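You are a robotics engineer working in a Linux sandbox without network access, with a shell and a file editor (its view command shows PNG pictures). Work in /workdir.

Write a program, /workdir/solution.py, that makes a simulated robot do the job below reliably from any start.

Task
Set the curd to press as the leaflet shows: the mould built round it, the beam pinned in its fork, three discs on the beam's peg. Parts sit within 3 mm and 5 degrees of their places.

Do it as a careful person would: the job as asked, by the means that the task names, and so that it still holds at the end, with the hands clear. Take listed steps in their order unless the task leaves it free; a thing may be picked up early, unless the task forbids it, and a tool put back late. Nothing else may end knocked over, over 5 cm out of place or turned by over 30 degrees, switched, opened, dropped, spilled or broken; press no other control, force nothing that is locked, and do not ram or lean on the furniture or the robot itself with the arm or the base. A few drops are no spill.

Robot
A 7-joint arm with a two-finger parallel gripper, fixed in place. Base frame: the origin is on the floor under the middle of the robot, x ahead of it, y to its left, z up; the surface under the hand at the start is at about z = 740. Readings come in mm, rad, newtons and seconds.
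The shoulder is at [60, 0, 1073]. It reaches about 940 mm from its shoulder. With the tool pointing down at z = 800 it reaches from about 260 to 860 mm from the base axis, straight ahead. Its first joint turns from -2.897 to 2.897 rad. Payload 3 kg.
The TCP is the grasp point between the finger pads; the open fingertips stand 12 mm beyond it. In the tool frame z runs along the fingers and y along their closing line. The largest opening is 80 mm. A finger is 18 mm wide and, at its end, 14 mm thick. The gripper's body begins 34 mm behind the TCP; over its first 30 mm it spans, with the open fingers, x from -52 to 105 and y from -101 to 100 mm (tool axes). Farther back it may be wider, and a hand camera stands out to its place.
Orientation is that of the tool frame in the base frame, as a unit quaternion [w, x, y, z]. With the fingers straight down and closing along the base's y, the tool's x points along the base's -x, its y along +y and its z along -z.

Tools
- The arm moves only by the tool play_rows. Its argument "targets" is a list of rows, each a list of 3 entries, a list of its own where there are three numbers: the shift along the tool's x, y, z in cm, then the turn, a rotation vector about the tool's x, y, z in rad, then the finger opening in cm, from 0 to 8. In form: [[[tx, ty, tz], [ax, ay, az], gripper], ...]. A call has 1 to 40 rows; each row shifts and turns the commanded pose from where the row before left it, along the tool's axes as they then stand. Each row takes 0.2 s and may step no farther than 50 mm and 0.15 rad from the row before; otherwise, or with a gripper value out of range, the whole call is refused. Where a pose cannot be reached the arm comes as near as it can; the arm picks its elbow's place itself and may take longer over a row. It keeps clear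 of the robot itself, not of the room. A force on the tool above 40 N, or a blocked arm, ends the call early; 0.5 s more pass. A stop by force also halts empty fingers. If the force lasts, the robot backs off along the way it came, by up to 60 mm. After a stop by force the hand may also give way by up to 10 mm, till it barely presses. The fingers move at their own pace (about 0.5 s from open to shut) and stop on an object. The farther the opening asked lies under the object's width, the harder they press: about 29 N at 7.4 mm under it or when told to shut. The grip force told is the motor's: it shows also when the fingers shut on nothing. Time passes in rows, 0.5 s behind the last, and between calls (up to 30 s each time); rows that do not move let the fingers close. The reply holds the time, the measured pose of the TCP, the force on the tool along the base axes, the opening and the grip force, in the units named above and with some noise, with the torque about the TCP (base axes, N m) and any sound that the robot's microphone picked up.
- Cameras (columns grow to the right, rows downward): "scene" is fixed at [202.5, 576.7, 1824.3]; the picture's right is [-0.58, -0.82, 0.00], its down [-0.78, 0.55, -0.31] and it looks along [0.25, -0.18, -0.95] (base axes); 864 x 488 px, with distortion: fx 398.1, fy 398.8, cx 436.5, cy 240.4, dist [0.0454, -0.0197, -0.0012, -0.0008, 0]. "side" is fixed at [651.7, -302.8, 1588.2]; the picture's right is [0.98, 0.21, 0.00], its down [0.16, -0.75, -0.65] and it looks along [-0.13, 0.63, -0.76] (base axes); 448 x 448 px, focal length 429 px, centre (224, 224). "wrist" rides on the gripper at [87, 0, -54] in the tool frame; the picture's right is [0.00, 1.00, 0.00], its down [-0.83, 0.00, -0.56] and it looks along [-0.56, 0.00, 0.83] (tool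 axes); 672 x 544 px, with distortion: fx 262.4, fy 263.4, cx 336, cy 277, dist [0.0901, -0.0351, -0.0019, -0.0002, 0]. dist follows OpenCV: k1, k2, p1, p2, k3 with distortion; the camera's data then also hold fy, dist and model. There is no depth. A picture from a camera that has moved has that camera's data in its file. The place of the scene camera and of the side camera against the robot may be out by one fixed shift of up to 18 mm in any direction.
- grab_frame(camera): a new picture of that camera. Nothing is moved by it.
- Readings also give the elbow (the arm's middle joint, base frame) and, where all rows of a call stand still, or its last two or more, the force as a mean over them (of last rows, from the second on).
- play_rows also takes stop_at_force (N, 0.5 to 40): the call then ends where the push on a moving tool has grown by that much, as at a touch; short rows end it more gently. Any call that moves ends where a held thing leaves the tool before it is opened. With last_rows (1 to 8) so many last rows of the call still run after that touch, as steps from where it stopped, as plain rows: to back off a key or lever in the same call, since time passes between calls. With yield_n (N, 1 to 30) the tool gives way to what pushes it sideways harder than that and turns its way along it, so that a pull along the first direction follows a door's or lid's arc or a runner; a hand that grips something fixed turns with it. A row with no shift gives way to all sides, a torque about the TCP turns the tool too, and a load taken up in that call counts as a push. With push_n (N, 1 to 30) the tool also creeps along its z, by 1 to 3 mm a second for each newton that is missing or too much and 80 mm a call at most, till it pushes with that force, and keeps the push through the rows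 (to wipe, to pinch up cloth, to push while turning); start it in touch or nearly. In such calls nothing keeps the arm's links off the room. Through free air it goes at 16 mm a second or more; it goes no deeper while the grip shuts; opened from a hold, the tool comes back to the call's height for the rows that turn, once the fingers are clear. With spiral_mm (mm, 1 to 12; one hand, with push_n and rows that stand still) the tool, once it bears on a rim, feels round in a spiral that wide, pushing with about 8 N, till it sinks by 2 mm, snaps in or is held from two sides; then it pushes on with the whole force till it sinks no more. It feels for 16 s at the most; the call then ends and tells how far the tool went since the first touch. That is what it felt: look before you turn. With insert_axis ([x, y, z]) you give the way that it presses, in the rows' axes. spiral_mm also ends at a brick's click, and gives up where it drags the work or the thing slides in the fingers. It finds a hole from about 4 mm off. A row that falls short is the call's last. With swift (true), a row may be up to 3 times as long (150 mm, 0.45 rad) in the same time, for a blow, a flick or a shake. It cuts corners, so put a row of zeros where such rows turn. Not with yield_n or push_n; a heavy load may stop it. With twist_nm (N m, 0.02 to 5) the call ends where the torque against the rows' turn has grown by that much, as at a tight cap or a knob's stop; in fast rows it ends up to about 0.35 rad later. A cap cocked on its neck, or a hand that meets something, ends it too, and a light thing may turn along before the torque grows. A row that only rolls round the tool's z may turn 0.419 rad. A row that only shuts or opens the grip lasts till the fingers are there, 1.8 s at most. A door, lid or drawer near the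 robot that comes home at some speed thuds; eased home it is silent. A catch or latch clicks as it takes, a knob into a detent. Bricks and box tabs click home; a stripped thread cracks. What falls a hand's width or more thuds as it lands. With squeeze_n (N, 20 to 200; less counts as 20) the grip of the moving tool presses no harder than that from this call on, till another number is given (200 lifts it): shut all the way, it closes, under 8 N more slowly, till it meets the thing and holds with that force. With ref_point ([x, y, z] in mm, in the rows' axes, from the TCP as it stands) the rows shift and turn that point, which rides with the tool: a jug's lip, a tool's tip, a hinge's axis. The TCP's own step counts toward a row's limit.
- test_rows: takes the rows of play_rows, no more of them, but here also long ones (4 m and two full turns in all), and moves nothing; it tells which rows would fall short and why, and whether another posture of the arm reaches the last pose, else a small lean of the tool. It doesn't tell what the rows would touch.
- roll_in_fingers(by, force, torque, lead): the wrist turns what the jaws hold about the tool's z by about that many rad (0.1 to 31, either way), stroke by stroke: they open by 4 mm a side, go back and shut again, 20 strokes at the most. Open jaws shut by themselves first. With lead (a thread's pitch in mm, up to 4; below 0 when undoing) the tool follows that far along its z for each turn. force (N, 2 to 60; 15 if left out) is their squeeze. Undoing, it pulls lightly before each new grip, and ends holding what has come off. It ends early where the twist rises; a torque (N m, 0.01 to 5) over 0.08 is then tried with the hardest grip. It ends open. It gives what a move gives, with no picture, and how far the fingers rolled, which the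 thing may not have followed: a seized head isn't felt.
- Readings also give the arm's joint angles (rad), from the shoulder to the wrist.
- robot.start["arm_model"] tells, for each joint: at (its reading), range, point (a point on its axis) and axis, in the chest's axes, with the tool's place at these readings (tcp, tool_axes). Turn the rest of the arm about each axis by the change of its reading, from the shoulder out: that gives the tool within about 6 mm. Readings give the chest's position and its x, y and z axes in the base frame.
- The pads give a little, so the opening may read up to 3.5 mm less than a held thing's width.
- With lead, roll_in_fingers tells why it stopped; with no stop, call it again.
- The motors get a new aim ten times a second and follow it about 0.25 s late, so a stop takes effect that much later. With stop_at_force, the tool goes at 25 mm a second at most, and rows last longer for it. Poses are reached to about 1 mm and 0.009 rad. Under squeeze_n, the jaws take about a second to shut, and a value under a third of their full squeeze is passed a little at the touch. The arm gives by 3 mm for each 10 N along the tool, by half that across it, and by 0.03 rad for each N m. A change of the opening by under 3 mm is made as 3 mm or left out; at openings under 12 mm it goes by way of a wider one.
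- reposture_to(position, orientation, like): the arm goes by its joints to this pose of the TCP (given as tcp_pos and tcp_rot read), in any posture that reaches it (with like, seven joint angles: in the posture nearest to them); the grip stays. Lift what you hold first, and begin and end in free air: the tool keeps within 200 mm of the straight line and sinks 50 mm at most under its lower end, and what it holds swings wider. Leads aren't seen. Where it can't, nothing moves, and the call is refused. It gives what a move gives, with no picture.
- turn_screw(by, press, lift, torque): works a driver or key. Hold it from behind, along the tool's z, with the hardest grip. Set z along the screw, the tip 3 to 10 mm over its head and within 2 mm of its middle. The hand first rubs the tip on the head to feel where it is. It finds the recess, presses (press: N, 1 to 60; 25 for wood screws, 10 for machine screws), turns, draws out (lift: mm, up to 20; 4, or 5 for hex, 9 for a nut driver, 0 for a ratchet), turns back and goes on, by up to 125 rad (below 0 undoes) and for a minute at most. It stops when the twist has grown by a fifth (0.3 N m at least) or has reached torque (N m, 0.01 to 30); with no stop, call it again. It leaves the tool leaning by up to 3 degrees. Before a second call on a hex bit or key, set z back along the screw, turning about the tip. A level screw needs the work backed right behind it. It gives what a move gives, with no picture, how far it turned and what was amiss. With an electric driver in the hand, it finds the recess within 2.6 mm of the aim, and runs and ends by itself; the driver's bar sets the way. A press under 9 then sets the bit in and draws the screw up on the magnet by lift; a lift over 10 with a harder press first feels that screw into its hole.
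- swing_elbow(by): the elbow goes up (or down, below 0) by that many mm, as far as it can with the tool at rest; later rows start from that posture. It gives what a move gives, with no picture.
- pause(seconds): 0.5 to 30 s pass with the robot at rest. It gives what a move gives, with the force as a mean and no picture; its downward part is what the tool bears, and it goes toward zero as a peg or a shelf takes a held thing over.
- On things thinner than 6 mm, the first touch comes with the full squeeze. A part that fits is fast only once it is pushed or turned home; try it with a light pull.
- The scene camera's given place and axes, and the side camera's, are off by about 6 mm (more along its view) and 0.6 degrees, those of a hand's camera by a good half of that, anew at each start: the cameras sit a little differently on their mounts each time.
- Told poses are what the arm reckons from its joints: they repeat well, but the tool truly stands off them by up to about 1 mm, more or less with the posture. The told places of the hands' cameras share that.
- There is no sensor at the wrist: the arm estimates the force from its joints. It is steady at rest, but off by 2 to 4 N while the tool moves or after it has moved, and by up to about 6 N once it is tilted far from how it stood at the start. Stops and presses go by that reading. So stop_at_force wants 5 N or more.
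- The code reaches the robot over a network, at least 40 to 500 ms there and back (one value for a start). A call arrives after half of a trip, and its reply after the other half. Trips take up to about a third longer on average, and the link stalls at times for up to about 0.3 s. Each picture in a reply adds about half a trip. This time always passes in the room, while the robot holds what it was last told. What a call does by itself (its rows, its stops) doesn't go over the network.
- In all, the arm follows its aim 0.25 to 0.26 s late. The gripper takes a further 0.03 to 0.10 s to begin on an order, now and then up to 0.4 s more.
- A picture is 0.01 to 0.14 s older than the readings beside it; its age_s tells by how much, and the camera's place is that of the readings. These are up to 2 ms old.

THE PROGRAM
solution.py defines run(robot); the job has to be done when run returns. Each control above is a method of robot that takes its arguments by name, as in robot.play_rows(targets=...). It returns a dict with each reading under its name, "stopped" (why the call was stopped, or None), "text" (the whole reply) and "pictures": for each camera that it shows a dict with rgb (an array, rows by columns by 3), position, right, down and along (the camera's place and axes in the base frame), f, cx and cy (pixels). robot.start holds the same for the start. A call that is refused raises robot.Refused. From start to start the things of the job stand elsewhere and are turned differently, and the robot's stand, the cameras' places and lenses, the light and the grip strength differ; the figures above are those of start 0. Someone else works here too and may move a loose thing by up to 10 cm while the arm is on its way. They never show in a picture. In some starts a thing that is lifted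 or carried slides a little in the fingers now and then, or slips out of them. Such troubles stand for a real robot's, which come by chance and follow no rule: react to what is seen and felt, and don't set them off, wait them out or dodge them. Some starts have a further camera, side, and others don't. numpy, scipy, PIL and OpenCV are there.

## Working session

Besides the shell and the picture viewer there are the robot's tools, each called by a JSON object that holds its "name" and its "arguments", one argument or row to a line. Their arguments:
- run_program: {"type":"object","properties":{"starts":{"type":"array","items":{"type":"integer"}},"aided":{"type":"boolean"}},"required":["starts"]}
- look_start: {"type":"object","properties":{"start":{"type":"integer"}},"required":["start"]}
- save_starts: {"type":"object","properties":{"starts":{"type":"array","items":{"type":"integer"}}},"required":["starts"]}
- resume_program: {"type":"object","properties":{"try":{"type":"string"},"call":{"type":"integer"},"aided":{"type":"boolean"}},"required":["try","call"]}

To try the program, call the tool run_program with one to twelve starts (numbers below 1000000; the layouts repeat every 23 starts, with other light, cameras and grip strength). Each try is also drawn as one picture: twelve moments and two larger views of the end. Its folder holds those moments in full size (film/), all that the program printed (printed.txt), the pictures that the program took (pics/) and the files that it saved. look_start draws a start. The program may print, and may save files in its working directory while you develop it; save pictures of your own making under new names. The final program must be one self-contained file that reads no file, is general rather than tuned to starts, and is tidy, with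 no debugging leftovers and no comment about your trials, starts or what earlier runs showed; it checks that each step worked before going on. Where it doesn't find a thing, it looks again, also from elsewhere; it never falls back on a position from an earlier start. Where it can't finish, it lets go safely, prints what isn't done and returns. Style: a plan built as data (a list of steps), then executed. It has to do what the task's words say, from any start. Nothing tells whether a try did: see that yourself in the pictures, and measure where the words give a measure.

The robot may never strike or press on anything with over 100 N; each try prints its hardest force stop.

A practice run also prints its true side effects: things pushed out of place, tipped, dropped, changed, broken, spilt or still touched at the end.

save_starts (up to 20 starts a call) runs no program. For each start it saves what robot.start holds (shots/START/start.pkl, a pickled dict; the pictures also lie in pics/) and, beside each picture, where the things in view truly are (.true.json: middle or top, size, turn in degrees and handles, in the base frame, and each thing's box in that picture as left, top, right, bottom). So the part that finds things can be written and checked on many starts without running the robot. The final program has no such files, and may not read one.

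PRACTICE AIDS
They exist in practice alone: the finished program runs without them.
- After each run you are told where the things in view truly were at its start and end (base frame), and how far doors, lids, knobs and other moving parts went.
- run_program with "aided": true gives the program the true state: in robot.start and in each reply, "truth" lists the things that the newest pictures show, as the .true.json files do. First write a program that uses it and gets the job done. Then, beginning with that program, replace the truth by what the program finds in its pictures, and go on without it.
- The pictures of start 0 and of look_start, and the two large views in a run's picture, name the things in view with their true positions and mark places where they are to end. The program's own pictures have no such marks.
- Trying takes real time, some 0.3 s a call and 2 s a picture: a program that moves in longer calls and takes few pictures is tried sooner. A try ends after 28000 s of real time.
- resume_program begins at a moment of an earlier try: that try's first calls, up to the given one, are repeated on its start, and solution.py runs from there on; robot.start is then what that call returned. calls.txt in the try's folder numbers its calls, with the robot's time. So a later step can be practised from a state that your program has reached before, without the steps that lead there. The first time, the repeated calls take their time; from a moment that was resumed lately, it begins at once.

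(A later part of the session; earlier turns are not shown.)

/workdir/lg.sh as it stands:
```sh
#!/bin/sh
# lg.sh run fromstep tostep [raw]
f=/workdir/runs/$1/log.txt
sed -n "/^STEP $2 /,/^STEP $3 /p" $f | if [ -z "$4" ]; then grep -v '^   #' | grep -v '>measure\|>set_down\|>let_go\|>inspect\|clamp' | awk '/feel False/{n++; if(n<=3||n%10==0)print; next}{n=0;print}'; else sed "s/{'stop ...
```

{"name": "run_program", "arguments": {
  "starts": [56,79,60,61,67,68,69,70,71,72,73,74],
  "aided": true
}}

```text
start 56: the program ran to its end; ended at 1318 s after 572 calls; force stops 0; side effects: none; picture: runs/027_start56/film.png
truly, at the start (base frame, mm): whey beaker middle [592.0, 489.0, 762.0], turned 1.0 degrees; drain board middle [316.0, 849.0, 752.0], turned -172.0 degrees; short mould board middle [161.0, 705.0, 779.0], turned 36.0 degrees; short mould board middle [138.0, 736.0, 779.0], turned 36.0 degrees; curd bundle middle [484.0, 743.0, 762.0], turned -106.0 degrees; long mould board middle [116.0, 766.0, 776.0], turned 36.0 degrees; long mould board middle [93.0, 797.0, 776.0], turned 36.0 degrees; pressing board middle [600.0, 633.0, 755.0], turned -141.0 degrees; pressing peg middle [662.0, 531.0, 761.0], turned -39.0 degrees; press beam middle [320.0, 475.0, 774.0], turned -37.0 degrees; hinge pin middle [698.0, 307.0, 762.0], turned -35.0 degrees; iron disc middle [471.0, 323.0, 746.0], turned -122.0 degrees; iron disc middle [570.0, 240.0, 746.0], turned -165.0 degrees; iron disc middle [681.0, 178.0, 746.0], turned 115.0 degrees
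truly, at the end (base frame, mm): whey beaker middle [398.0, 503.0, 768.0], turned 61.0 degrees; drain board middle [456.0, 561.0, 808.0], turned -45.0 degrees; short mould board middle [429.0, 604.0, 835.0], turned 45.0 degrees; short mould board middle [499.0, 535.0, 835.0], turned 45.0 degrees; curd bundle middle [463.0, 570.0, 831.0], turned 135.0 degrees; long mould board middle [486.0, 592.0, 839.0], turned 135.0 degrees; long mould board middle [441.0, 547.0, 839.0], turned 135.0 degrees; pressing board middle [464.0, 571.0, 868.0], turned 135.0 degrees; pressing peg middle [464.0, 571.0, 891.0], turned -23.0 degrees; press beam middle [453.0, 580.0, 947.0], turned -45.0 degrees; hinge pin middle [345.0, 677.0, 925.0], turned -45.0 degrees; iron disc middle [552.0, 482.0, 963.0], turned -122.0 degrees; iron disc middle [552.0, 482.0, 939.0], turned -75.0 degrees; iron disc middle [552.0, 483.0, 951.0], turned 145.0 degrees; pin rest middle [673.0, 323.0, 752.0], turned -35.0 degrees
DONE ['-1:it slipped out of the fingers', '-1:it slipped out of the fingers', '7:slid 1/4']

start 79: the program ran to its end; ended at 1069 s after 522 calls; force stops 0; side effects: none; picture: runs/027_start79/film.png
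truly, at the start (base frame, mm): whey beaker middle [592.0, 489.0, 762.0], turned 1.0 degrees; drain board middle [316.0, 849.0, 752.0], turned -172.0 degrees; short mould board middle [161.0, 705.0, 779.0], turned 36.0 degrees; short mould board middle [138.0, 736.0, 779.0], turned 36.0 degrees; curd bundle middle [484.0, 743.0, 762.0], turned -106.0 degrees; long mould board middle [116.0, 766.0, 776.0], turned 36.0 degrees; long mould board middle [93.0, 797.0, 776.0], turned 36.0 degrees; pressing board middle [600.0, 633.0, 755.0], turned -141.0 degrees; pressing peg middle [662.0, 531.0, 761.0], turned -39.0 degrees; press beam middle [320.0, 475.0, 774.0], turned -37.0 degrees; hinge pin middle [698.0, 307.0, 762.0], turned -35.0 degrees; iron disc middle [471.0, 323.0, 746.0], turned -122.0 degrees; iron disc middle [570.0, 240.0, 746.0], turned -165.0 degrees; iron disc middle [681.0, 178.0, 746.0], turned 115.0 degrees
truly, at the end (base frame, mm): whey beaker middle [398.0, 504.0, 768.0], turned 60.0 degrees; drain board middle [456.0, 561.0, 808.0], turned -45.0 degrees; short mould board middle [430.0, 604.0, 835.0], turned 45.0 degrees; short mould board middle [499.0, 535.0, 835.0], turned 45.0 degrees; curd bundle middle [463.0, 569.0, 831.0], turned 135.0 degrees; long mould board middle [487.0, 592.0, 839.0], turned 135.0 degrees; long mould board middle [442.0, 547.0, 839.0], turned 135.0 degrees; pressing board middle [465.0, 570.0, 868.0], turned 135.0 degrees; pressing peg middle [465.0, 570.0, 891.0], turned -23.0 degrees; press beam middle [453.0, 580.0, 947.0], turned -45.0 degrees; hinge pin middle [345.0, 678.0, 925.0], turned -45.0 degrees; iron disc middle [553.0, 482.0, 939.0], turned -17.0 degrees; iron disc middle [553.0, 482.0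, 963.0], turned -150.0 degrees; iron disc middle [552.0, 482.0, 951.0], turned 145.0 degrees; pin rest middle [673.0, 323.0, 752.0], turned -35.0 degrees
DONE ['1:slid 2/3']

start 60: the program ran to its end; ended at 985 s after 461 calls; force stops 0; side effects: none; picture: runs/027_start60/film.png
truly, at the start (base frame, mm): whey beaker middle [681.0, 313.0, 762.0], turned 73.0 degrees; drain board middle [419.0, 729.0, 752.0], turned 154.0 degrees; short mould board middle [298.0, 546.0, 779.0], turned 56.0 degrees; short mould board middle [266.0, 567.0, 779.0], turned 56.0 degrees; curd bundle middle [702.0, 417.0, 762.0], turned 152.0 degrees; long mould board middle [235.0, 588.0, 776.0], turned 56.0 degrees; long mould board middle [203.0, 609.0, 776.0], turned 56.0 degrees; pressing board middle [665.0, 43.0, 755.0], turned 137.0 degrees; pressing peg middle [651.0, 567.0, 761.0], turned 105.0 degrees; press beam middle [390.0, 318.0, 774.0], turned -49.0 degrees; hinge pin middle [786.0, 175.0, 762.0], turned -73.0 degrees; iron disc middle [582.0, 256.0, 746.0], turned 19.0 degrees; iron disc middle [525.0, 150.0, 746.0], turned -32.0 degrees; iron disc middle [816.0, 71.0, 746.0], turned 77.0 degrees; board rack middle [250.0, 577.0, 750.0], turned 56.0 degrees
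truly, at the end (base frame, mm): whey beaker middle [468.0, 362.0, 768.0], turned 110.0 degrees; drain board middle [527.0, 420.0, 808.0], turned -45.0 degrees; short mould board middle [501.0, 463.0, 835.0], turned 45.0 degrees; short mould board middle [570.0, 393.0, 835.0], turned 45.0 degrees; curd bundle middle [535.0, 427.0, 831.0], turned 135.0 degrees; long mould board middle [558.0, 451.0, 839.0], turned -45.0 degrees; long mould board middle [512.0, 406.0, 839.0], turned -45.0 degrees; pressing board middle [535.0, 428.0, 868.0], turned 134.0 degrees; pressing peg middle [535.0, 428.0, 891.0], turned 58.0 degrees; press beam middle [524.0, 439.0, 947.0], turned -45.0 degrees; hinge pin middle [415.0, 536.0, 925.0], turned -45.0 degrees; iron disc middle [623.0, 340.0, 963.0], turned 34.0 degrees; iron disc middle [624.0, 340.0, 939.0], turned 58.0 degrees; iron disc middle [623.0, 340.0, 951.0], turned 106.0 degrees; pin rest middle [776.0, 203.0, 752.0], turned -73.0 degrees
DONE ['13:the disc is not where it was']

start 61: the program ran to its end; ended at 1167 s after 560 calls; force stops 0; side effects: none; picture: runs/027_start61/film.png
truly, at the start (base frame, mm): whey beaker middle [630.0, 240.0, 762.0], turned 79.0 degrees; drain board middle [688.0, 426.0, 752.0], turned 148.0 degrees; short mould board middle [363.0, 506.0, 779.0], turned -14.0 degrees; short mould board middle [372.0, 543.0, 779.0], turned -14.0 degrees; curd bundle middle [525.0, -83.0, 762.0], turned -159.0 degrees; long mould board middle [382.0, 580.0, 776.0], turned -14.0 degrees; long mould board middle [391.0, 617.0, 776.0], turned -14.0 degrees; pressing board middle [456.0, -223.0, 755.0], turned -56.0 degrees; pressing peg middle [590.0, 75.0, 761.0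], turned 134.0 degrees; press beam middle [306.0, 238.0, 774.0], turned -93.0 degrees; hinge pin middle [419.0, -125.0, 762.0], turned -92.0 degrees; iron disc middle [312.0, 5.0, 746.0], turned -104.0 degrees; iron disc middle [518.0, 70.0, 746.0], turned -103.0 degrees; iron disc middle [329.0, -176.0, 746.0], turned 62.0 degrees; pin rest middle [419.0, -95.0, 752.0], turned -92.0 degrees
truly, at the end (base frame, mm): whey beaker middle [387.0, 225.0, 768.0], turned 66.0 degrees; drain board middle [469.0, 225.0, 808.0], turned -90.0 degrees; short mould board middle [480.0, 176.0, 835.0], turned 0.0 degrees; short mould board middle [481.0, 274.0, 835.0], turned 0.0 degrees; curd bundle middle [480.0, 225.0, 831.0], turned -89.0 degrees; long mould board middle [513.0, 225.0, 839.0], turned 90.0 degrees; long mould board middle [448.0, 225.0, 839.0], turned 90.0 degrees; pressing board middle [479.0, 225.0, 868.0], turned -90.0 degrees; pressing peg middle [479.0, 225.0, 891.0], turned -75.0 degrees; press beam middle [481.0, 240.0, 947.0], turned -90.0 degrees; hinge pin middle [473.0, 385.0, 925.0], turned -90.0 degrees; iron disc middle [481.0, 100.0, 963.0], turned -74.0 degrees; iron disc middle [481.0, 100.0, 939.0], turned -28.0 degrees; iron disc middle [481.0, 100.0, 951.0], turned 107.0 degrees; pin rest middle [419.0, -95.0, 752.0], turned -92.0 degrees; leaflet middle [831.0, 85.0, 873.0], turned -80.0 degrees
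DONE ['8:the pressing peg is not where it was', '9:it slipped out of the fingers', '13:slid 1/4']

start 67: the program ran to its end; ended at 984 s after 462 calls; force stops 0; side effects: none; picture: runs/027_start67/film.png
truly, at the start (base frame, mm): whey beaker middle [560.0, 593.0, 762.0], turned 57.0 degrees; drain board middle [263.0, 817.0, 752.0], turned -71.0 degrees; short mould board middle [100.0, 712.0, 779.0], turned 56.0 degrees; short mould board middle [69.0, 734.0, 779.0], turned 56.0 degrees; curd bundle middle [456.0, 674.0, 762.0], turned 67.0 degrees; long mould board middle [38.0, 755.0, 776.0], turned 56.0 degrees; long mould board middle [6.0, 777.0, 776.0], turned 56.0 degrees; pressing board middle [698.0, 298.0, 755.0], turned 72.0 degrees; pressing peg middle [531.0, 516.0, 761.0], turned 81.0 degrees; press beam middle [225.0, 510.0, 774.0], turned -40.0 degrees; hinge pin middle [593.0, 240.0, 762.0], turned -33.0 degrees; iron disc middle [648.0, 166.0, 746.0], turned -31.0 degrees; iron disc middle [619.0, 474.0, 746.0], turned 152.0 degrees; iron disc middle [444.0, 373.0, 746.0], turned -25.0 degrees
truly, at the end (base frame, mm): whey beaker middle [327.0, 504.0, 768.0], turned 56.0 degrees; drain board middle [384.0, 561.0, 808.0], turned -45.0 degrees; short mould board middle [357.0, 604.0, 835.0], turned 45.0 degrees; short mould board middle [427.0, 535.0, 835.0], turned 45.0 degrees; curd bundle middle [392.0, 570.0, 831.0], turned 135.0 degrees; long mould board middle [415.0, 592.0, 839.0], turned 136.0 degrees; long mould board middle [370.0, 547.0, 839.0], turned 136.0 degrees; pressing board middle [392.0, 570.0, 868.0], turned 136.0 degrees; pressing peg middle [392.0, 570.0, 891.0], turned 126.0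 degrees; press beam middle [383.0, 580.0, 947.0], turned -45.0 degrees; hinge pin middle [275.0, 677.0, 925.0], turned -45.0 degrees; iron disc middle [482.0, 481.0, 939.0], turned 44.0 degrees; iron disc middle [482.0, 481.0, 963.0], turned -164.0 degrees; iron disc middle [483.0, 481.0, 951.0], turned -25.0 degrees; pin rest middle [567.0, 256.0, 752.0], turned -33.0 degrees; leaflet middle [740.0, 697.0, 873.0], turned -39.0 degrees
DONE []

start 68: the program ran to its end; ended at 1003 s after 490 calls; force stops 0; side effects: none; picture: runs/027_start68/film.png
truly, at the start (base frame, mm): whey beaker middle [683.0, 196.0, 762.0], turned -118.0 degrees; drain board middle [266.0, 849.0, 752.0], turned -132.0 degrees; short mould board middle [256.0, 601.0, 779.0], turned 40.0 degrees; short mould board middle [231.0, 630.0, 779.0], turned 40.0 degrees; curd bundle middle [595.0, 350.0, 762.0], turned -98.0 degrees; long mould board middle [207.0, 660.0, 776.0], turned 40.0 degrees; long mould board middle [183.0, 689.0, 776.0], turned 40.0 degrees; pressing board middle [691.0, 486.0, 755.0], turned -13.0 degrees; pressing peg middle [492.0, 253.0, 761.0], turned 173.0 degrees; press beam middle [350.0, 337.0, 774.0], turned -44.0 degrees; hinge pin middle [765.0, 262.0, 762.0], turned -43.0 degrees; iron disc middle [584.0, 598.0, 746.0], turned 46.0 degrees; iron disc middle [542.0, 190.0, 746.0], turned 174.0 degrees; iron disc middle [618.0, 135.0, 746.0], turned -79.0 degrees
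truly, at the end (base frame, mm): whey beaker middle [433.0, 397.0, 768.0], turned -88.0 degrees; drain board middle [491.0, 455.0, 808.0], turned -45.0 degrees; short mould board middle [464.0, 498.0, 835.0], turned 45.0 degrees; short mould board middle [534.0, 430.0, 835.0], turned 45.0 degrees; curd bundle middle [499.0, 464.0, 831.0], turned -45.0 degrees; long mould board middle [522.0, 486.0, 839.0], turned 135.0 degrees; long mould board middle [477.0, 441.0, 839.0], turned 135.0 degrees; pressing board middle [500.0, 464.0, 868.0], turned -45.0 degrees; pressing peg middle [500.0, 464.0, 891.0], turned -171.0 degrees; press beam middle [488.0, 474.0, 947.0], turned -45.0 degrees; hinge pin middle [380.0, 571.0, 925.0], turned -45.0 degrees; iron disc middle [588.0, 376.0, 963.0], turned -119.0 degrees; iron disc middle [587.0, 375.0, 939.0], turned 129.0 degrees; iron disc middle [588.0, 376.0, 951.0], turned -65.0 degrees; pin rest middle [742.0, 281.0, 752.0], turned -43.0 degrees; leaflet middle [825.0, 625.0, 873.0], turned -46.0 degrees
DONE []

start 69: the program ran to its end; ended at 1487 s after 655 calls; force stops 0; side effects: none; picture: runs/027_start69/film.png
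truly, at the start (base frame, mm): whey beaker middle [741.0, 32.0, 762.0], turned 118.0 degrees; drain board middle [441.0, 723.0, 752.0], turned -19.0 degrees; short mould board middle [319.0, 559.0, 779.0], turned 43.0 degrees; short mould board middle [293.0, 587.0, 779.0], turned 43.0 degrees; curd bundle middle [640.0, 294.0, 762.0], turned -175.0 degrees; long mould board middle [267.0, 614.0, 776.0], turned 43.0 degrees; long mould board middle [241.0, 642.0, 776.0], turned 43.0 degrees; pressing board middle [832.0, 282.0, 755.0], turned -144.0 degrees; pressing peg middle [634.0, 533.0, 761.0], turned 151.0 degrees; press beam middle [389.0, 357.0, 774.0], turned -52.0 degrees; hinge pin middle [757.0, 185.0, 762.0], turned -28.0 degrees; iron disc middle [731.0, 367.0, 746.0], turned -48.0 degrees; iron disc middle [614.0, 125.0, 746.0], turned -11.0 degrees; iron disc middle [551.0, 204.0, 746.0], turned 179.0 degrees
truly, at the end (base frame, mm): whey beaker middle [468.0, 362.0, 768.0], turned 163.0 degrees; drain board middle [527.0, 420.0, 808.0], turned -45.0 degrees; short mould board middle [569.0, 393.0, 835.0], turned 45.0 degrees; short mould board middle [500.0, 462.0, 835.0], turned 45.0 degrees; curd bundle middle [534.0, 428.0, 831.0], turned 135.0 degrees; long mould board middle [557.0, 450.0, 839.0], turned -45.0 degrees; long mould board middle [512.0, 405.0, 839.0], turned -45.0 degrees; pressing board middle [535.0, 428.0, 868.0], turned 135.0 degrees; pressing peg middle [535.0, 428.0, 891.0], turned 52.0 degrees; press beam middle [524.0, 438.0, 947.0], turned -45.0 degrees; hinge pin middle [416.0, 536.0, 925.0], turned -45.0 degrees; iron disc middle [623.0, 340.0, 963.0], turned 118.0 degrees; iron disc middle [624.0, 340.0,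 951.0], turned 3.0 degrees; iron disc middle [623.0, 340.0, 939.0], turned -61.0 degrees; pin rest middle [729.0, 198.0, 752.0], turned -28.0 degrees; leaflet middle [901.0, 526.0, 873.0], turned -61.0 degrees
DONE ['2:slid 3/3', '2:the short board has slid too far in the ', '8:the pressing peg is not where it was']

start 70: the program ran to its end; ended at 907 s after 395 calls; force stops 0; side effects: none; picture: runs/027_start70/film.png
truly, at the start (base frame, mm): whey beaker middle [499.0, 403.0, 762.0], turned 168.0 degrees; drain board middle [449.0, 570.0, 752.0], turned -172.0 degrees; short mould board middle [267.0, 323.0, 779.0], turned 45.0 degrees; short mould board middle [240.0, 349.0, 779.0], turned 45.0 degrees; curd bundle middle [802.0, 84.0, 762.0], turned 125.0 degrees; long mould board middle [213.0, 376.0, 776.0], turned 45.0 degrees; long mould board middle [185.0, 403.0, 776.0], turned 45.0 degrees; pressing board middle [754.0, -93.0, 755.0], turned -165.0 degrees; pressing peg middle [596.0, 97.0, 761.0], turned -127.0 degrees; press beam middle [367.0, 123.0, 774.0], turned -43.0 degrees; hinge pin middle [639.0, -60.0, 762.0], turned -68.0 degrees; iron disc middle [544.0, 44.0, 746.0], turned -44.0 degrees; iron disc middle [684.0, 131.0, 746.0], turned 98.0 degrees; iron disc middle [776.0, -227.0, 746.0], turned 105.0 degrees; leaflet middle [747.0, 371.0, 873.0], turned -44.0 degrees
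truly, at the end (base frame, mm): whey beaker middle [468.0, 150.0, 768.0], turned -163.0 degrees; drain board middle [526.0, 206.0, 808.0], turned -45.0 degrees; short mould board middle [358.0, 474.0, 744.0], turned 163.0 degrees; short mould board middle [499.0, 249.0, 835.0], turned -135.0 degrees; curd bundle middle [802.0, 84.0, 762.0], turned 125.0 degrees; long mould board middle [213.0, 378.0, 776.0], turned 46.0 degrees; long mould board middle [185.0, 404.0, 776.0], turned 46.0 degrees; pressing board middle [754.0, -93.0, 755.0], turned -165.0 degrees; pressing peg middle [596.0, 97.0, 761.0], turned -127.0 degrees; press beam middle [367.0, 123.0, 774.0], turned -43.0 degrees; hinge pin middle [639.0, -60.0, 762.0], turned -68.0 degrees; iron disc middle [544.0, 44.0, 746.0], turned -44.0 degrees; iron disc middle [203.0, 553.0, 746.0], turned 158.0 degrees; iron disc middle [776.0, -227.0, 746.0], turned 105.0 degrees; board rack middle [226.0, 365.0, 750.0], turned 46.0 degrees
STOPPED 3 the arm does not reach its aim ['2:it slipped out of the fingers', '2:it slipped out of the fingers', '3:the arm stopped on its way (stopped in r', '3:the arm does not reach its aim', '3:the arm does not reach its aim', '3:the arm does not reach its aim', '3:the arm does not reach its aim', '3:the arm does not reach its aim', '3:the arm does not reach its aim', '3:the arm does not reach its aim', '3:the arm does not reach its aim', '3:the arm does not reach its aim']

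start 71: the program ran to its end; ended at 1151 s after 494 calls; force stops 0; side effects: none; picture: runs/027_start71/film.png
truly, at the start (base frame, mm): whey beaker middle [580.0, 515.0, 762.0], turned 23.0 degrees; drain board middle [298.0, 766.0, 752.0], turned 29.0 degrees; short mould board middle [105.0, 624.0, 779.0], turned 47.0 degrees; short mould board middle [77.0, 650.0, 779.0], turned 47.0 degrees; curd bundle middle [424.0, 629.0, 762.0], turned 144.0 degrees; long mould board middle [49.0, 676.0, 776.0], turned 47.0 degrees; long mould board middle [21.0, 702.0, 776.0], turned 47.0 degrees; pressing board middle [514.0, 414.0, 755.0], turned -133.0 degrees; pressing peg middle [636.0, 140.0, 761.0], turned -115.0 degrees; press beam middle [221.0, 464.0, 774.0], turned -44.0 degrees; hinge pin middle [602.0, 218.0, 762.0], turned -55.0 degrees; iron disc middle [664.0, 351.0, 746.0], turned 151.0 degrees; iron disc middle [526.0, 170.0, 746.0], turned -27.0 degrees; iron disc middle [444.0, 306.0, 746.0], turned 163.0 degrees; board rack middle [63.0, 663.0, 750.0], turned 47.0 degrees
truly, at the end (base frame, mm): whey beaker middle [327.0, 433.0, 768.0], turned 38.0 degrees; drain board middle [385.0, 491.0, 808.0], turned -45.0 degrees; short mould board middle [358.0, 534.0, 835.0], turned 45.0 degrees; short mould board middle [427.0, 465.0, 835.0], turned 45.0 degrees; curd bundle middle [393.0, 500.0, 831.0], turned -45.0 degrees; long mould board middle [416.0, 522.0, 839.0], turned 135.0 degrees; long mould board middle [370.0, 477.0, 839.0], turned 135.0 degrees; pressing board middle [393.0, 499.0, 868.0], turned 135.0 degrees; pressing peg middle [393.0, 499.0, 891.0], turned -70.0 degrees; press beam middle [382.0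, 509.0, 947.0], turned -45.0 degrees; hinge pin middle [274.0, 607.0, 925.0], turned -45.0 degrees; iron disc middle [481.0, 410.0, 963.0], turned -150.0 degrees; iron disc middle [481.0, 410.0, 939.0], turned -12.0 degrees; iron disc middle [482.0, 410.0, 951.0], turned 163.0 degrees; pin rest middle [584.0, 240.0, 752.0], turned -54.0 degrees; leaflet middle [710.0, 613.0, 873.0], turned -48.0 degrees
DONE []

start 72: the program ran to its end; ended at 2543 s after 1301 calls; force stops 0; side effects: sk curd disc1 is still touched; picture: runs/027_start72/film.png
truly, at the start (base frame, mm): whey beaker middle [740.0, 54.0, 762.0], turned -60.0 degrees; drain board middle [616.0, 476.0, 752.0], turned -9.0 degrees; short mould board middle [428.0, 485.0, 779.0], turned 5.0 degrees; short mould board middle [424.0, 523.0, 779.0], turned 5.0 degrees; curd bundle middle [658.0, 175.0, 762.0], turned 99.0 degrees; long mould board middle [421.0, 560.0, 776.0], turned 5.0 degrees; long mould board middle [417.0, 598.0, 776.0], turned 5.0 degrees; pressing board middle [629.0, -96.0, 755.0], turned 40.0 degrees; pressing peg middle [356.0, -268.0, 761.0], turned -125.0 degrees; press beam middle [342.0, 283.0, 774.0], turned -90.0 degrees; hinge pin middle [427.0, -163.0, 762.0], turned -71.0 degrees; iron disc middle [376.0, -20.0, 746.0], turned 54.0 degrees; iron disc middle [507.0, -1.0, 746.0], turned -33.0 degrees; iron disc middle [478.0, -253.0, 746.0], turned -53.0 degrees
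truly, at the end (base frame, mm): whey beaker middle [437.0, 175.0, 768.0], turned -45.0 degrees; drain board middle [519.0, 176.0, 808.0], turned -90.0 degrees; short mould board middle [531.0, 226.0, 836.0], turned 0.0 degrees; short mould board middle [531.0, 127.0, 835.0], turned 0.0 degrees; curd bundle middle [531.0, 177.0, 831.0], turned 90.0 degrees; long mould board middle [564.0, 177.0, 839.0], turned 90.0 degrees; long mould board middle [499.0, 177.0, 839.0], turned 90.0 degrees; pressing board middle [533.0, 178.0, 868.0], turned 90.0 degrees; pressing peg middle [533.0, 179.0, 891.0], turned -63.0 degrees; press beam middle [535.0, 190.0, 947.0], turned -88.0 degrees; hinge pin middle [523.0, 335.0, 925.0], turned -90.0 degrees; iron disc middle [540.0, 50.0, 951.0], turned 71.0 degrees; iron disc middle [534.0, 50.0, 988.0], turned 116.0 degrees; iron disc middle [541.0, 50.0, 939.0], turned 8.0 degrees; pin rest middle [416.0, -135.0, 752.0], turned -71.0 degrees; leaflet middle [894.0, 144.0, 873.0], turned -91.0 degrees
FAILED step 13 ['-1:it slipped out of the fingers', '12:the arm stopped on its way (stopped in r', '13:there is no way to grip the disc', '13:there is no way to grip the disc', '13:there is no way to grip the disc', '13:there is no way to grip the disc'] ne 2151, in call
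    if s.n > CFG['max']: raise KeyError('too many calls')
                         ^^^^^^^^^^^^^^^^^^^^^^^^^^^^^^^^
KeyError: 'too many calls'

start 73: the program ran to its end; ended at 995 s after 494 calls; force stops 0; side effects: none; picture: runs/027_start73/film.png
truly, at the start (base frame, mm): whey beaker middle [493.0, 314.0, 762.0], turned 50.0 degrees; drain board middle [247.0, 779.0, 752.0], turned 56.0 degrees; short mould board middle [150.0, 609.0, 779.0], turned 49.0 degrees; short mould board middle [121.0, 634.0, 779.0], turned 49.0 degrees; curd bundle middle [674.0, 418.0, 762.0], turned -105.0 degrees; long mould board middle [92.0, 659.0, 776.0], turned 49.0 degrees; long mould board middle [63.0, 684.0, 776.0], turned 49.0 degrees; pressing board middle [524.0, 138.0, 755.0], turned -153.0 degrees; pressing peg middle [606.0, 111.0, 761.0], turned -30.0 degrees; press beam middle [246.0, 370.0, 774.0], turned -45.0 degrees; hinge pin middle [593.0, 231.0, 762.0], turned -61.0 degrees; iron disc middle [706.0, 294.0, 746.0], turned 147.0 degrees; iron disc middle [577.0, 499.0, 746.0], turned -35.0 degrees; iron disc middle [550.0, 391.0, 746.0], turned -38.0 degrees; board rack middle [106.0, 646.0, 750.0], turned 49.0 degrees
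truly, at the end (base frame, mm): whey beaker middle [326.0, 432.0, 768.0], turned 82.0 degrees; drain board middle [383.0, 490.0, 808.0], turned -45.0 degrees; short mould board middle [426.0, 464.0, 835.0], turned 45.0 degrees; short mould board middle [357.0, 533.0, 835.0], turned 45.0 degrees; curd bundle middle [391.0, 498.0, 831.0], turned -45.0 degrees; long mould board middle [414.0, 521.0, 839.0], turned 135.0 degrees; long mould board middle [369.0, 475.0, 839.0], turned 135.0 degrees; pressing board middle [392.0, 499.0, 868.0], turned -45.0 degrees; pressing peg middle [392.0, 499.0, 891.0], turned 123.0 degrees; press beam middle [382.0, 509.0, 947.0], turned -45.0 degrees; hinge pin middle [274.0, 607.0, 925.0], turned -45.0 degrees; iron disc middle [481.0, 410.0, 951.0], turned 162.0 degrees; iron disc middle [481.0, 410.0, 963.0], turned 26.0 degrees; iron disc middle [481.0, 410.0, 939.0], turned 23.0 degrees; pin rest middle [577.0, 256.0, 752.0], turned -61.0 degrees
DONE ['8:the pressing peg is not where it was']

start 74: the program ran to its end; ended at 1271 s after 583 calls; force stops 0; side effects: none; picture: runs/027_start74/film.png
truly, at the start (base frame, mm): whey beaker middle [703.0, 408.0, 762.0], turned -59.0 degrees; drain board middle [384.0, 748.0, 752.0], turned -15.0 degrees; short mould board middle [267.0, 587.0, 779.0], turned 44.0 degrees; short mould board middle [241.0, 615.0, 779.0], turned 44.0 degrees; curd bundle middle [805.0, 314.0, 762.0], turned -78.0 degrees; long mould board middle [214.0, 642.0, 776.0], turned 44.0 degrees; long mould board middle [188.0, 669.0, 776.0], turned 44.0 degrees; pressing board middle [741.0, 527.0, 755.0], turned 163.0 degrees; pressing peg middle [795.0, 167.0, 761.0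], turned -77.0 degrees; press beam middle [417.0, 380.0, 774.0], turned -38.0 degrees; hinge pin middle [731.0, 247.0, 762.0], turned -45.0 degrees; iron disc middle [562.0, 610.0, 746.0], turned 112.0 degrees; iron disc middle [609.0, 321.0, 746.0], turned 102.0 degrees; iron disc middle [650.0, 139.0, 746.0], turned 107.0 degrees
truly, at the end (base frame, mm): whey beaker middle [468.0, 432.0, 768.0], turned -49.0 degrees; drain board middle [526.0, 491.0, 808.0], turned -45.0 degrees; short mould board middle [499.0, 535.0, 835.0], turned 45.0 degrees; short mould board middle [568.0, 465.0, 835.0], turned 45.0 degrees; curd bundle middle [534.0, 501.0, 831.0], turned -45.0 degrees; long mould board middle [556.0, 522.0, 839.0], turned 135.0 degrees; long mould board middle [511.0, 477.0, 839.0], turned 135.0 degrees; pressing board middle [533.0, 499.0, 868.0], turned 135.0 degrees; pressing peg middle [533.0, 500.0, 891.0], turned -47.0 degrees; press beam middle [524.0, 509.0, 947.0], turned -45.0 degrees; hinge pin middle [416.0, 607.0, 925.0], turned -45.0 degrees; iron disc middle [623.0, 410.0, 951.0], turned 144.0 degrees; iron disc middle [622.0, 410.0, 963.0], turned 72.0 degrees; iron disc middle [622.0, 410.0, 939.0], turned 47.0 degrees; pin rest middle [708.0, 267.0, 752.0], turned -45.0 degrees; leaflet middle [889.0, 634.0, 873.0], turned -49.0 degrees
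DONE ['0:it slipped out of the fingers', '6:slid 4/0']
```

```bash
cd /workdir; wc -l src/* | tail -1; W=170 ./lg.sh 027_start70 2 3 | grep -v check_hand | head -40;  W=250 ./lg.sh 027_start70 3 4 raw | head -40
```

```text
  2123 total
STEP 2 short board into the inner groove after call 114
 direct cost 0.8 grip [-32.     0.    55.89] lean 25 open 18.0
 >take short board 
 <measure [239.4 349.1 746.6 yaw -134.6 tilt 0.0] ev 0.93
 <measure [239.2 349.2 746.6 yaw -134.6 tilt 0.0] ev 0.89
    TRUTH short mould board [239.0, 349.0, 859.0] 45.0 0
 TROUBLE it slipped out of the fingers
 >recover
 >find short board  
    TRUTH short mould board [486.0, 525.0, 744.0] -125.0 90
 >fallen short board 
 <fallen 0.33 [232.8 388.8 763.9 yaw 47.2 tilt 90.0]
 >fallen short board 
 <fallen 0.94 [458.2 543.5 744.0 yaw 54.7 tilt 90.0]
 <find True [458.2 543.5 744.0 yaw 54.7 tilt 90.0]
 direct cost 4.4 grip [32.    0.   61.89] lean 25 open 32.4
 >take short board 
 <measure [266.8 322.6 746.6 yaw -134.4 tilt 0.0] ev 0.84
 <measure [266.8 322.7 746.5 yaw -134.6 tilt 0.0] ev 0.70
    TRUTH short mould board [264.0, 325.0, 860.0] 45.0 5
 TROUBLE it slipped out of the fingers
 >recover
 >find short board  
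    TRUTH short mould board [243.0, 344.0, 764.0] 45.0 90
 >fallen short board 
 <fallen 0.89 [265.8 320.4 763.0 yaw -134.8 tilt 89.1]
 <find True [265.8 320.4 763.0 yaw -134.8 tilt 89.1]
 direct none
 >detour short board 
 <detour short board none None
 >slide short board
 >slide short board  
 <slide [518.9 490.7 757.7 yaw 135.0 tilt 21.5] top False [-21.22  21.21   0.  ]
 <measure [458.8 543.6 744.1 yaw 54.7 tilt 90.0] ev 0.94
 <measure [458.9 543.6 744.1 yaw 54.6 tilt 90.0] ev 0.84
 >find short board  
    TRUTH short mould board [468.0, 539.0, 744.0] -128.0 90
 >fallen short board 
 <fallen 0.93 [442.0 559.8 744.0 yaw 51.9 tilt 90.0]
 <find True [442.0 559.8 744.0 yaw 51.9 tilt 90.0]
STEP 3 short board into the outer groove after call 305
 direct none
 >detour short board 
 <detour short board cost 3.7 grip [-5.   12.21 33.1 ] lean -21 open 76.2 [366.7 508.9 785.0 yaw 30.0 tilt 90.0]
 >take short board 
   #306 t803 play 34  -> [352.8 475.5 835.7] F[-1.2 -1.  -1.2] w79.7 g0 
   #307 t804 swin 0 {'by': 200} -> [352.6 475.5 835.8] F[-1.1 -1.  -1.3] w79.7 g0 {'out of reach, approached as far as the arm can': 'row 1'}
   #308 t805 play 3  -> [352.6 475.5 835.9] F[-1.1 -1.1 -1.4] w76.8 g0 
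   #309 t806 play 2  -> [353.2 475.8 836.2] F[-1.6  0.6 -1.6] w76.8 g0 
   #310 picture 97
 >measure short board 
 <measure [367.1 506.1 744.1 yaw -17.2 tilt 90.0] ev 0.87
   #311 t808 play 4  -> [354.8 478.  809. ] F[ 0.1 -0.8 -1.7] w76.8 g0 stop 3: the arm was blocked (hand on something outside); cp is now the measured one
 TROUBLE the arm stopped on its way (stop 3: the arm was blocked (hand on something outside); the commanded pose is now the measured one)
 >recover
   #312 t809 play 3  -> [354.9 478.1 809. ] F[ 0.1 -0.9 -1.9] w76.8 g0 {'hardest press of base, trunk or arm so far': '34 N', 'stops so far': 1}
   #313 t811 play 8  -> [354.2 477.4 853.5] F[-2.  -1.5 -1.1] w76.8 g0 {'hardest press of base, trunk or arm so far': '34 N', 'stops so far': 1}
   #314 t813 play 3  -> [354.2 477.4 853.5] F[-2.1 -1.6 -1.2] w79.7 g0 {'hardest press of base, trunk or arm so far': '34 N', 'stops so far': 1}
 >find short board  
   #315 t815 play 23  -> [362.8 482.6 961.1] F[-0.4  0.2  1.6] w79.7 g0 {'out of reach, approached as far as the arm can': 'row 9 (row 9: joint 1 at its end (1 is at the shoulder); short by 4.0 mm and 0.07 rad)', 'hardest press of base, trunk or arm 
   #316 t816 swin 0 {'by': 200} -> [363.1 482.6 961.5] F[ 1.  -1.4 -1.2] w79.7 g0 {'out of reach, approached as far as the arm can': 'row 1', 'hardest press of base, trunk or arm so far': '34 N', 'stops so far': 1}
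   #317 t817 play 11  -> [362.8 482.7 961.6] F[ 0.6 -2.1  0.2] w79.7 g0 {'out of reach, approached as far as the arm can': 'row 1 (row 1: joint 1 at its end (1 is at the shoulder); short by 5.0 mm and 0.087 rad)', 'hardest press of base, trunk or arm
   #318 t818 play 11  -> [364.1 482.7 961.6] F[-0.4 -1.2  0.2] w79.7 g0 {'out of reach, approached as far as the arm can': 'row 1 (row 1: joint 1 at its end (1 is at the shoulder); short by 4.0 mm and 0.087 rad)', 'hardest press of base, trunk or arm
   #319 t819 play 11  -> [365.3 482.6 961.6] F[-0.5 -0.8  1.1] w79.7 g0 {'out of reach, approached as far as the arm can': 'row 1 (row 1: joint 1 at its end (1 is at the shoulder); short by 5.0 mm and 0.087 rad)', 'hardest press of base, trunk or arm
   #320 t820 play 11  -> [366.2 482.6 961.6] F[-0.9 -1.2  0. ] w79.7 g0 {'out of reach, approached as far as the arm can': 'row 1 (row 1: joint 1 at its end (1 is at the shoulder); short by 4.0 mm and 0.087 rad)', 'hardest press of base, trunk or arm
 TROUBLE the arm does not reach its aim
 >recover
   #321 t821 play 3  -> [366.2 482.6 961.6] F[-0.8 -1.2 -0.1] w79.7 g0 {'hardest press of base, trunk or arm so far': '34 N', 'stops so far': 1}
   #322 t823 play 6  -> [366.4 482.2 991.1] F[-0.6 -2.4 -2.3] w79.7 g0 {'hardest press of base, trunk or arm so far': '34 N', 'stops so far': 1}
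   #323 t824 play 3  -> [366.3 482.3 991.1] F[-0.6 -2.3 -2.2] w79.7 g0 {'hardest press of base, trunk or arm so far': '34 N', 'stops so far': 1}
 >find short board  
   #324 t825 play 17  -> [369.1 483.3 992.2] F[-0.6 -0.4 -2. ] w79.7 g0 {'out of reach, approached as far as the arm can': 'row 3 (row 3: joint 1 at its end (1 is at the shoulder); short by 2.0 mm and 0.052 rad)', 'hardest press of base, trunk or arm
   #325 t826 swin 0 {'by': 200} -> [369.2 483.3 991.9] F[-1.4 -0.6 -1.9] w79.7 g0 {'out of reach, approached as far as the arm can': 'row 1', 'hardest press of base, trunk or arm so far': '34 N', 'stops so far': 1}
   #326 t827 play 11  -> [370.7 483.7 991.9] F[-0.4 -1.8 -0.6] w79.7 g0 {'out of reach, approached as far as the arm can': 'row 1 (row 1: joint 1 at its end (1 is at the shoulder); short by 5.0 mm and 0.07 rad)', 'hardest press of base, trunk or arm 
   #327 t828 play 11  -> [372.3 483.5 990.9] F[-0.3 -1.6  0.3] w79.7 g0 {'out of reach, approached as far as the arm can': 'row 1 (row 1: joint 1 at its end (1 is at the shoulder); short by 5.0 mm and 0.07 rad)', 'hardest press of base, trunk or arm 
   #328 t829 play 10  -> [373.5 483.9 990.9] F[-1.2 -1.2 -0.3] w79.7 g0 {'out of reach, approached as far as the arm can': 'row 1 (row 1: joint 1 at its end (1 is at the shoulder); short by 5.0 mm and 0.087 rad)', 'hardest press of base, trunk or arm
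   #329 t830 play 10  -> [374.3 484.2 989.9] F[-1.6 -1.4 -1.1] w79.7 g0 {'out of reach, approached as far as the arm can': 'row 1 (row 1: joint 1 at its end (1 is at the shoulder); short by 5.0 mm and 0.087 rad)', 'hardest press of base, trunk or arm
 TROUBLE the arm does not reach its aim
 >recover
   #330 t831 play 3  -> [374.3 484.1 989.9] F[-1.8 -1.5 -1.2] w79.7 g0 {'hardest press of base, trunk or arm so far': '34 N', 'stops so far': 1}
```

```bash
cd /workdir; W=250 ./lg.sh 027_start72 12 13 raw | grep -B22 -A14 -m1 "TROUBLE"; W=150 ./lg.sh 027_start72 12 13 | tail -22;  W=150 ./lg.sh 027_start72 13 14 | head -40
```

```text
STEP 12 disc 2 onto the beam's peg after call 442
 direct cost 0.8 grip [ 0.    0.   16.15] lean -17 open 63.0
 >take disc 
   #443 t947 play 17  -> [510.7 -41.4 835.7] F[1.9 2.6 1.6] w79.9 g0 
   #444 t948 play 3  -> [510.7 -41.4 835.8] F[2.1 2.7 1.4] w62.9 g0 
   #445 t949 play 2  -> [510.3 -40.5 836.7] F[0.9 1.6 0.4] w62.9 g0 
   #446 picture 126
 >measure disc 
 <measure [510.1 -41.7 739.9 yaw 20.9 tilt 0.6] ev 0.85
   #447 t952 play 5  -> [513.  -35.5 810.4] F[-0.2  2.3 -0.2] w62.9 g0 stop 5: the arm was blocked (forearm on something outside); cp is now the measured one
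 TROUBLE the arm stopped on its way (stop 5: the arm was blocked (forearm on something outside); the commanded pose is now the measured one)
 >recover
   #448 t953 play 3  -> [513.2 -35.4 810.4] F[-0.1  2.2 -0.4] w62.9 g0 {'hardest press of base, trunk or arm so far': '46 N', 'stops so far': 1}
   #449 t959 play 25  -> [512.9 -35.1 975.5] F[-0.7  0.7 -0.8] w62.9 g0 {'hardest press of base, trunk or arm so far': '46 N', 'stops so far': 1}
   #450 t960 play 3  -> [512.9 -35.1 975.4] F[-0.7  0.6 -0.8] w79.9 g0 {'hardest press of base, trunk or arm so far': '46 N', 'stops so far': 1}
 >find disc  
   #451 t967 play 30  -> [569.3 -62.2 961.2] F[-0.8  1.4  2.2] w79.9 g0 {'hardest press of base, trunk or arm so far': '46 N', 'stops so far': 1}
   #452 picture 127
    TRUTH pressing peg [533.0, 176.0, 891.0] -64.0 0
    TRUTH press beam [532.0, 190.0, 947.0] -89.0 1
    TRUTH iron disc [535.0, 50.0, 939.0] 7.0 1
   #453 t971 play 13  -> [ 530.9 -100.5  960.9] F[-1.2  1.5  0.3] w79.9 g0 {'hardest press of base, trunk or arm so far': '46 N', 'stops so far': 1}
   #454 picture 128
   #455 t974 play 14  -> [471.5 -91.3 961.4] F[-1.7  0.4  0.8] w79.9 g0 {'hardest press of base, trunk or arm so far': '46 N', 'stops so far': 1}
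   #456 picture 129
 >find disc  
    TRUTH pressing peg [533.0, 176.0, 891.0] -64.0 0
    TRUTH press beam [532.0, 190.0, 947.0] -89.0 1
    TRUTH iron disc [535.0, 50.0, 939.0] 7.0 1
 >fallen disc 
 <fallen 0.94 [510.3 -41.3 752.1 yaw 91.7 tilt 0.3]
 <find True [510.3 -41.3 752.1 yaw 91.7 tilt 0.3]
 direct cost 1.0 grip [ 0.    0.   16.89] lean 25 open 63.0
 >take disc 
 <measure [376.5 -20.0 739.7 yaw -15.1 tilt 0.0] ev 0.86
 <measure [376.4 -20.1 739.8 yaw -15.1 tilt 0.0] ev 0.72
    TRUTH iron disc [376.0, -20.0, 841.0] 55.0 0
 check_hand True 1.03 still 1.03 change (0.1 -0.1 0.0 | 0.0 -0.0 0.0) skew@tool (0.0 0.0 0.0 | 0.0 0.0 0.0)
 check_hand True 0.96 still 0.96 change (0.1 -0.0 -0.0 | 0.0 -0.0 0.0) skew@tool (0.0 0.0 0.0 | 0.0 0.0 0.0)
 check_hand True 0.99 still 0.99 change (0.0 -0.0 -0.0 | 0.0 -0.0 0.0) skew@tool (-1.0 0.1 -0.7 | 0.1 -0.1 -0.1)
  feel True part [125.0 -0.4 214.4 yaw 89.9 tilt 0.4]
  feel True part [124.9 0.2 204.9 yaw 89.8 tilt 0.5]
    TRUTH iron disc [532.0, 50.0, 951.0] 70.0 1
    TRUTH iron disc [533.0, 49.0, 939.0] 7.0 1
  judge disc False True ev 0.67 miss (0.9 0.2 -0.4 | -0.2 -0.3 -0.0) views 3
 <inspect built True
STEP 13 disc 3 onto the beam's peg after call 489
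STEP 13 disc 3 onto the beam's peg after call 489
 direct none
 >detour disc 
 <detour disc none None
 >slide disc
 >slide disc  
 <slide False
 TROUBLE there is no way to grip the disc
 >recover
 >find disc  
 >fallen disc 
 <fallen 0.95 [510.0 -41.2 752.1 yaw -48.8 tilt 0.7]
 <find True [510.0 -41.2 752.1 yaw -48.8 tilt 0.7]
 direct none
 >detour disc 
 <detour disc none None
 >slide disc
 >slide disc  
 <slide False
 TROUBLE there is no way to grip the disc
 >recover
 >find disc  
 >fallen disc 
 <fallen 0.95 [510.0 -41.1 752.1 yaw 134.1 tilt 0.7]
 <find True [510.0 -41.1 752.1 yaw 134.1 tilt 0.7]
 direct none
 >detour disc 
 <detour disc none None
 >slide disc
 >slide disc  
 <slide False
 TROUBLE there is no way to grip the disc
 >recover
 >find disc  
 >fallen disc 
 <fallen 0.95 [510.0 -41.1 752.3 yaw -140.1 tilt 1.2]
 <find True [510.0 -41.1 752.3 yaw -140.1 tilt 1.2]
 direct none
 >detour disc 
 <detour disc none None
```

View /workdir/runs/027_start70/film.png

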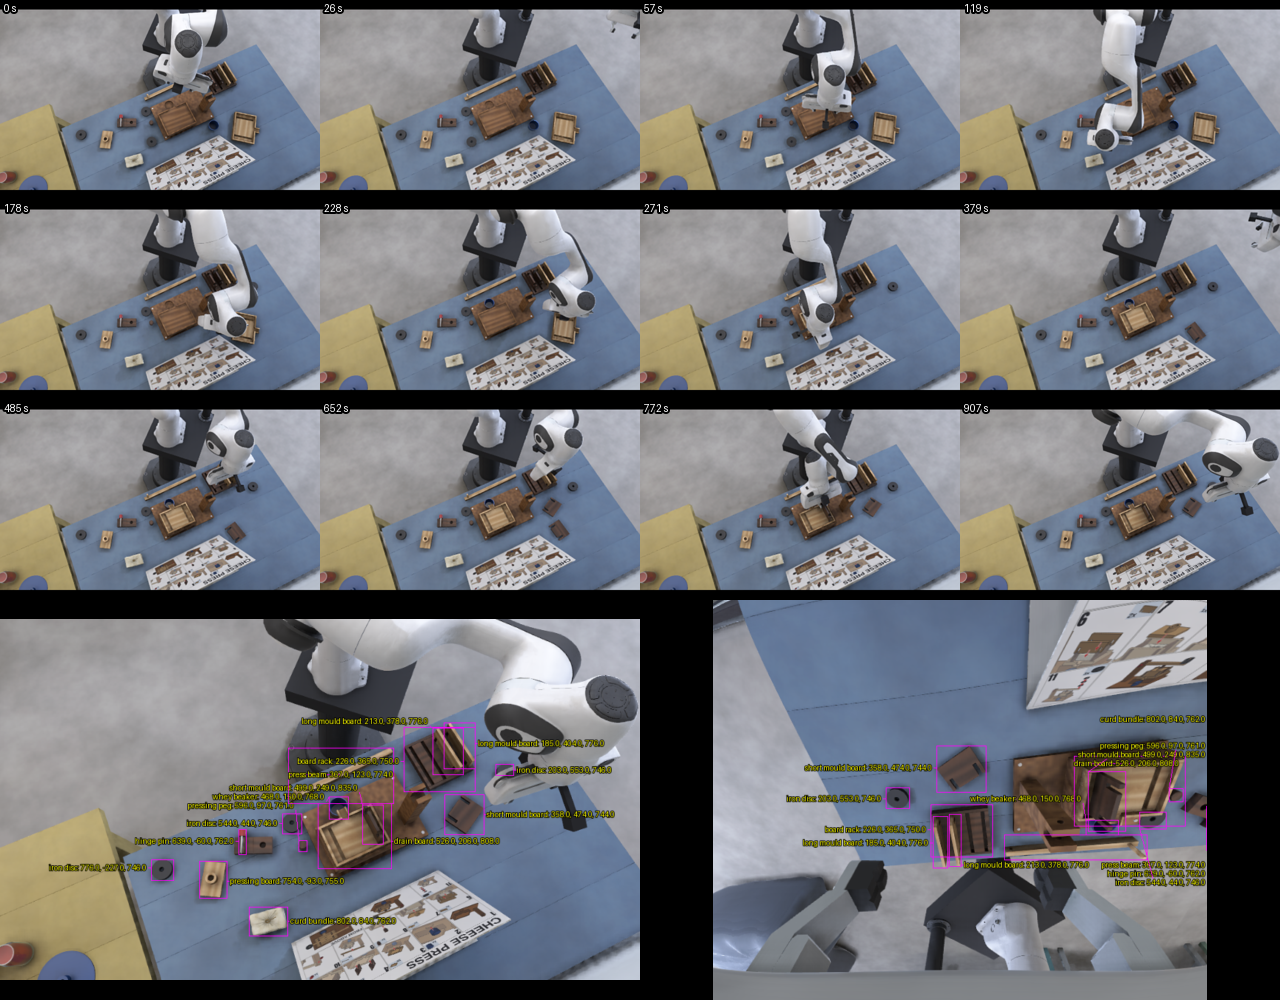

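```bash
cd /workdir; W=170 ./lg.sh 027_start70 2 3 | grep -v check_hand | sed -n 41,100p | grep -v ">fallen\|>detour\|>slide\|<measure"; grep -c "hardest press" runs/02[3-7]*/log.txt | grep -v ":0"; for r in runs/02[3-7]*; do grep -H -m1 "hardest press" $r/log.txt | cut -c1-260; done; grep -h -o "out of reach[^}]*" runs/027*/log.txt | sed 's/[0-9][0-9.]* mm.*//; s/row [0-9]*//g' | sort | uniq -c
```

```text
 direct none
 <detour short board none None
 <slide [199.0 300.4 775.4 yaw -45.0 tilt 6.4] top False [63.62 63.66  0.  ]
 >find short board  
    TRUTH short mould board [358.0, 474.0, 744.0] 163.0 90
    TRUTH long mould board [213.0, 378.0, 776.0] 46.0 0
    TRUTH board rack [226.0, 365.0, 750.0] 46.0 0
 <fallen 0.92 [367.6 505.8 744.0 yaw -17.4 tilt 90.0]
 <find True [367.6 505.8 744.0 yaw -17.4 tilt 90.0]
 direct none
 <detour short board cost 4.3 grip [-18.    12.21  33.1 ] lean -21 open 76.2 [-8.5 493.7 785.0 yaw 60.0 tilt 90.0]
 >take short board 
    TRUTH short mould board [468.0, 539.0, 839.0] -128.0 90
    TRUTH short mould board [7.0, 524.0, 881.0] 20.0 90
    TRUTH short mould board [8.0, 522.0, 801.0] -126.0 90
  feel False part [-579.9 -186.3 44.3 yaw 105.3 tilt 89.9]
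  feel False part [-579.9 -186.3 44.3 yaw 105.3 tilt 89.9]
 direct cost 1.2 grip [32.    0.   55.89] lean 65 open 18.0
 >take short board 
    TRUTH short mould board [8.0, 523.0, 785.0] -120.0 90
    TRUTH short mould board [499.0, 249.0, 901.0] -135.0 5
    TRUTH short mould board [499.0, 250.0, 866.0] -135.0 5
  feel True part [-48.1 2.3 68.9 yaw -90.1 tilt 5.2]
  feel True part [-47.7 -1.2 68.8 yaw -90.1 tilt 5.4]
  feel True part [-47.6 -2.1 64.8 yaw -90.0 tilt 0.3]
  feel True part [-47.8 -2.2 62.0 yaw -90.0 tilt 0.3]
    TRUTH short mould board [499.0, 249.0, 835.0] -135.0 0
  judge short board False True ev 0.76 miss (-0.1 -0.7 0.6 | -0.1 -0.1 0.1) views 3
 <inspect built True
STEP 3 short board into the outer groove after call 305
runs/027_start70/log.txt:84
runs/027_start72/log.txt:467
runs/027_start70/log.txt:   #312 t809 play 3  -> [354.9 478.1 809. ] F[ 0.1 -0.9 -1.9] w76.8 g0 {'hardest press of base, trunk or arm so far': '34 N', 'stops so far': 1}
runs/027_start72/log.txt:   #448 t953 play 3  -> [513.2 -35.4 810.4] F[-0.1  2.2 -0.4] w62.9 g0 {'hardest press of base, trunk or arm so far': '46 N', 'stops so far': 1}
     45 out of reach, approached as far as the arm can': ' (: joint 1 at its end (1 is at the shoulder); short by 
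    198 out of reach, approached as far as the arm can': ''
      9 out of reach, approached as far as the arm can': '', 'hardest press of base, trunk or arm so far': '34 N', 'stops so far': 1
      2 out of reach, approached as far as the arm can': '', 'hardest press of base, trunk or arm so far': '46 N', 'stops so far': 1
      1 out of reach, approached as far as the arm can': '', 'hardest press of base, trunk or arm so far': '46 N', 'stops so far': 2grep: runs/025_start0/log.txt: No such file or directory
```

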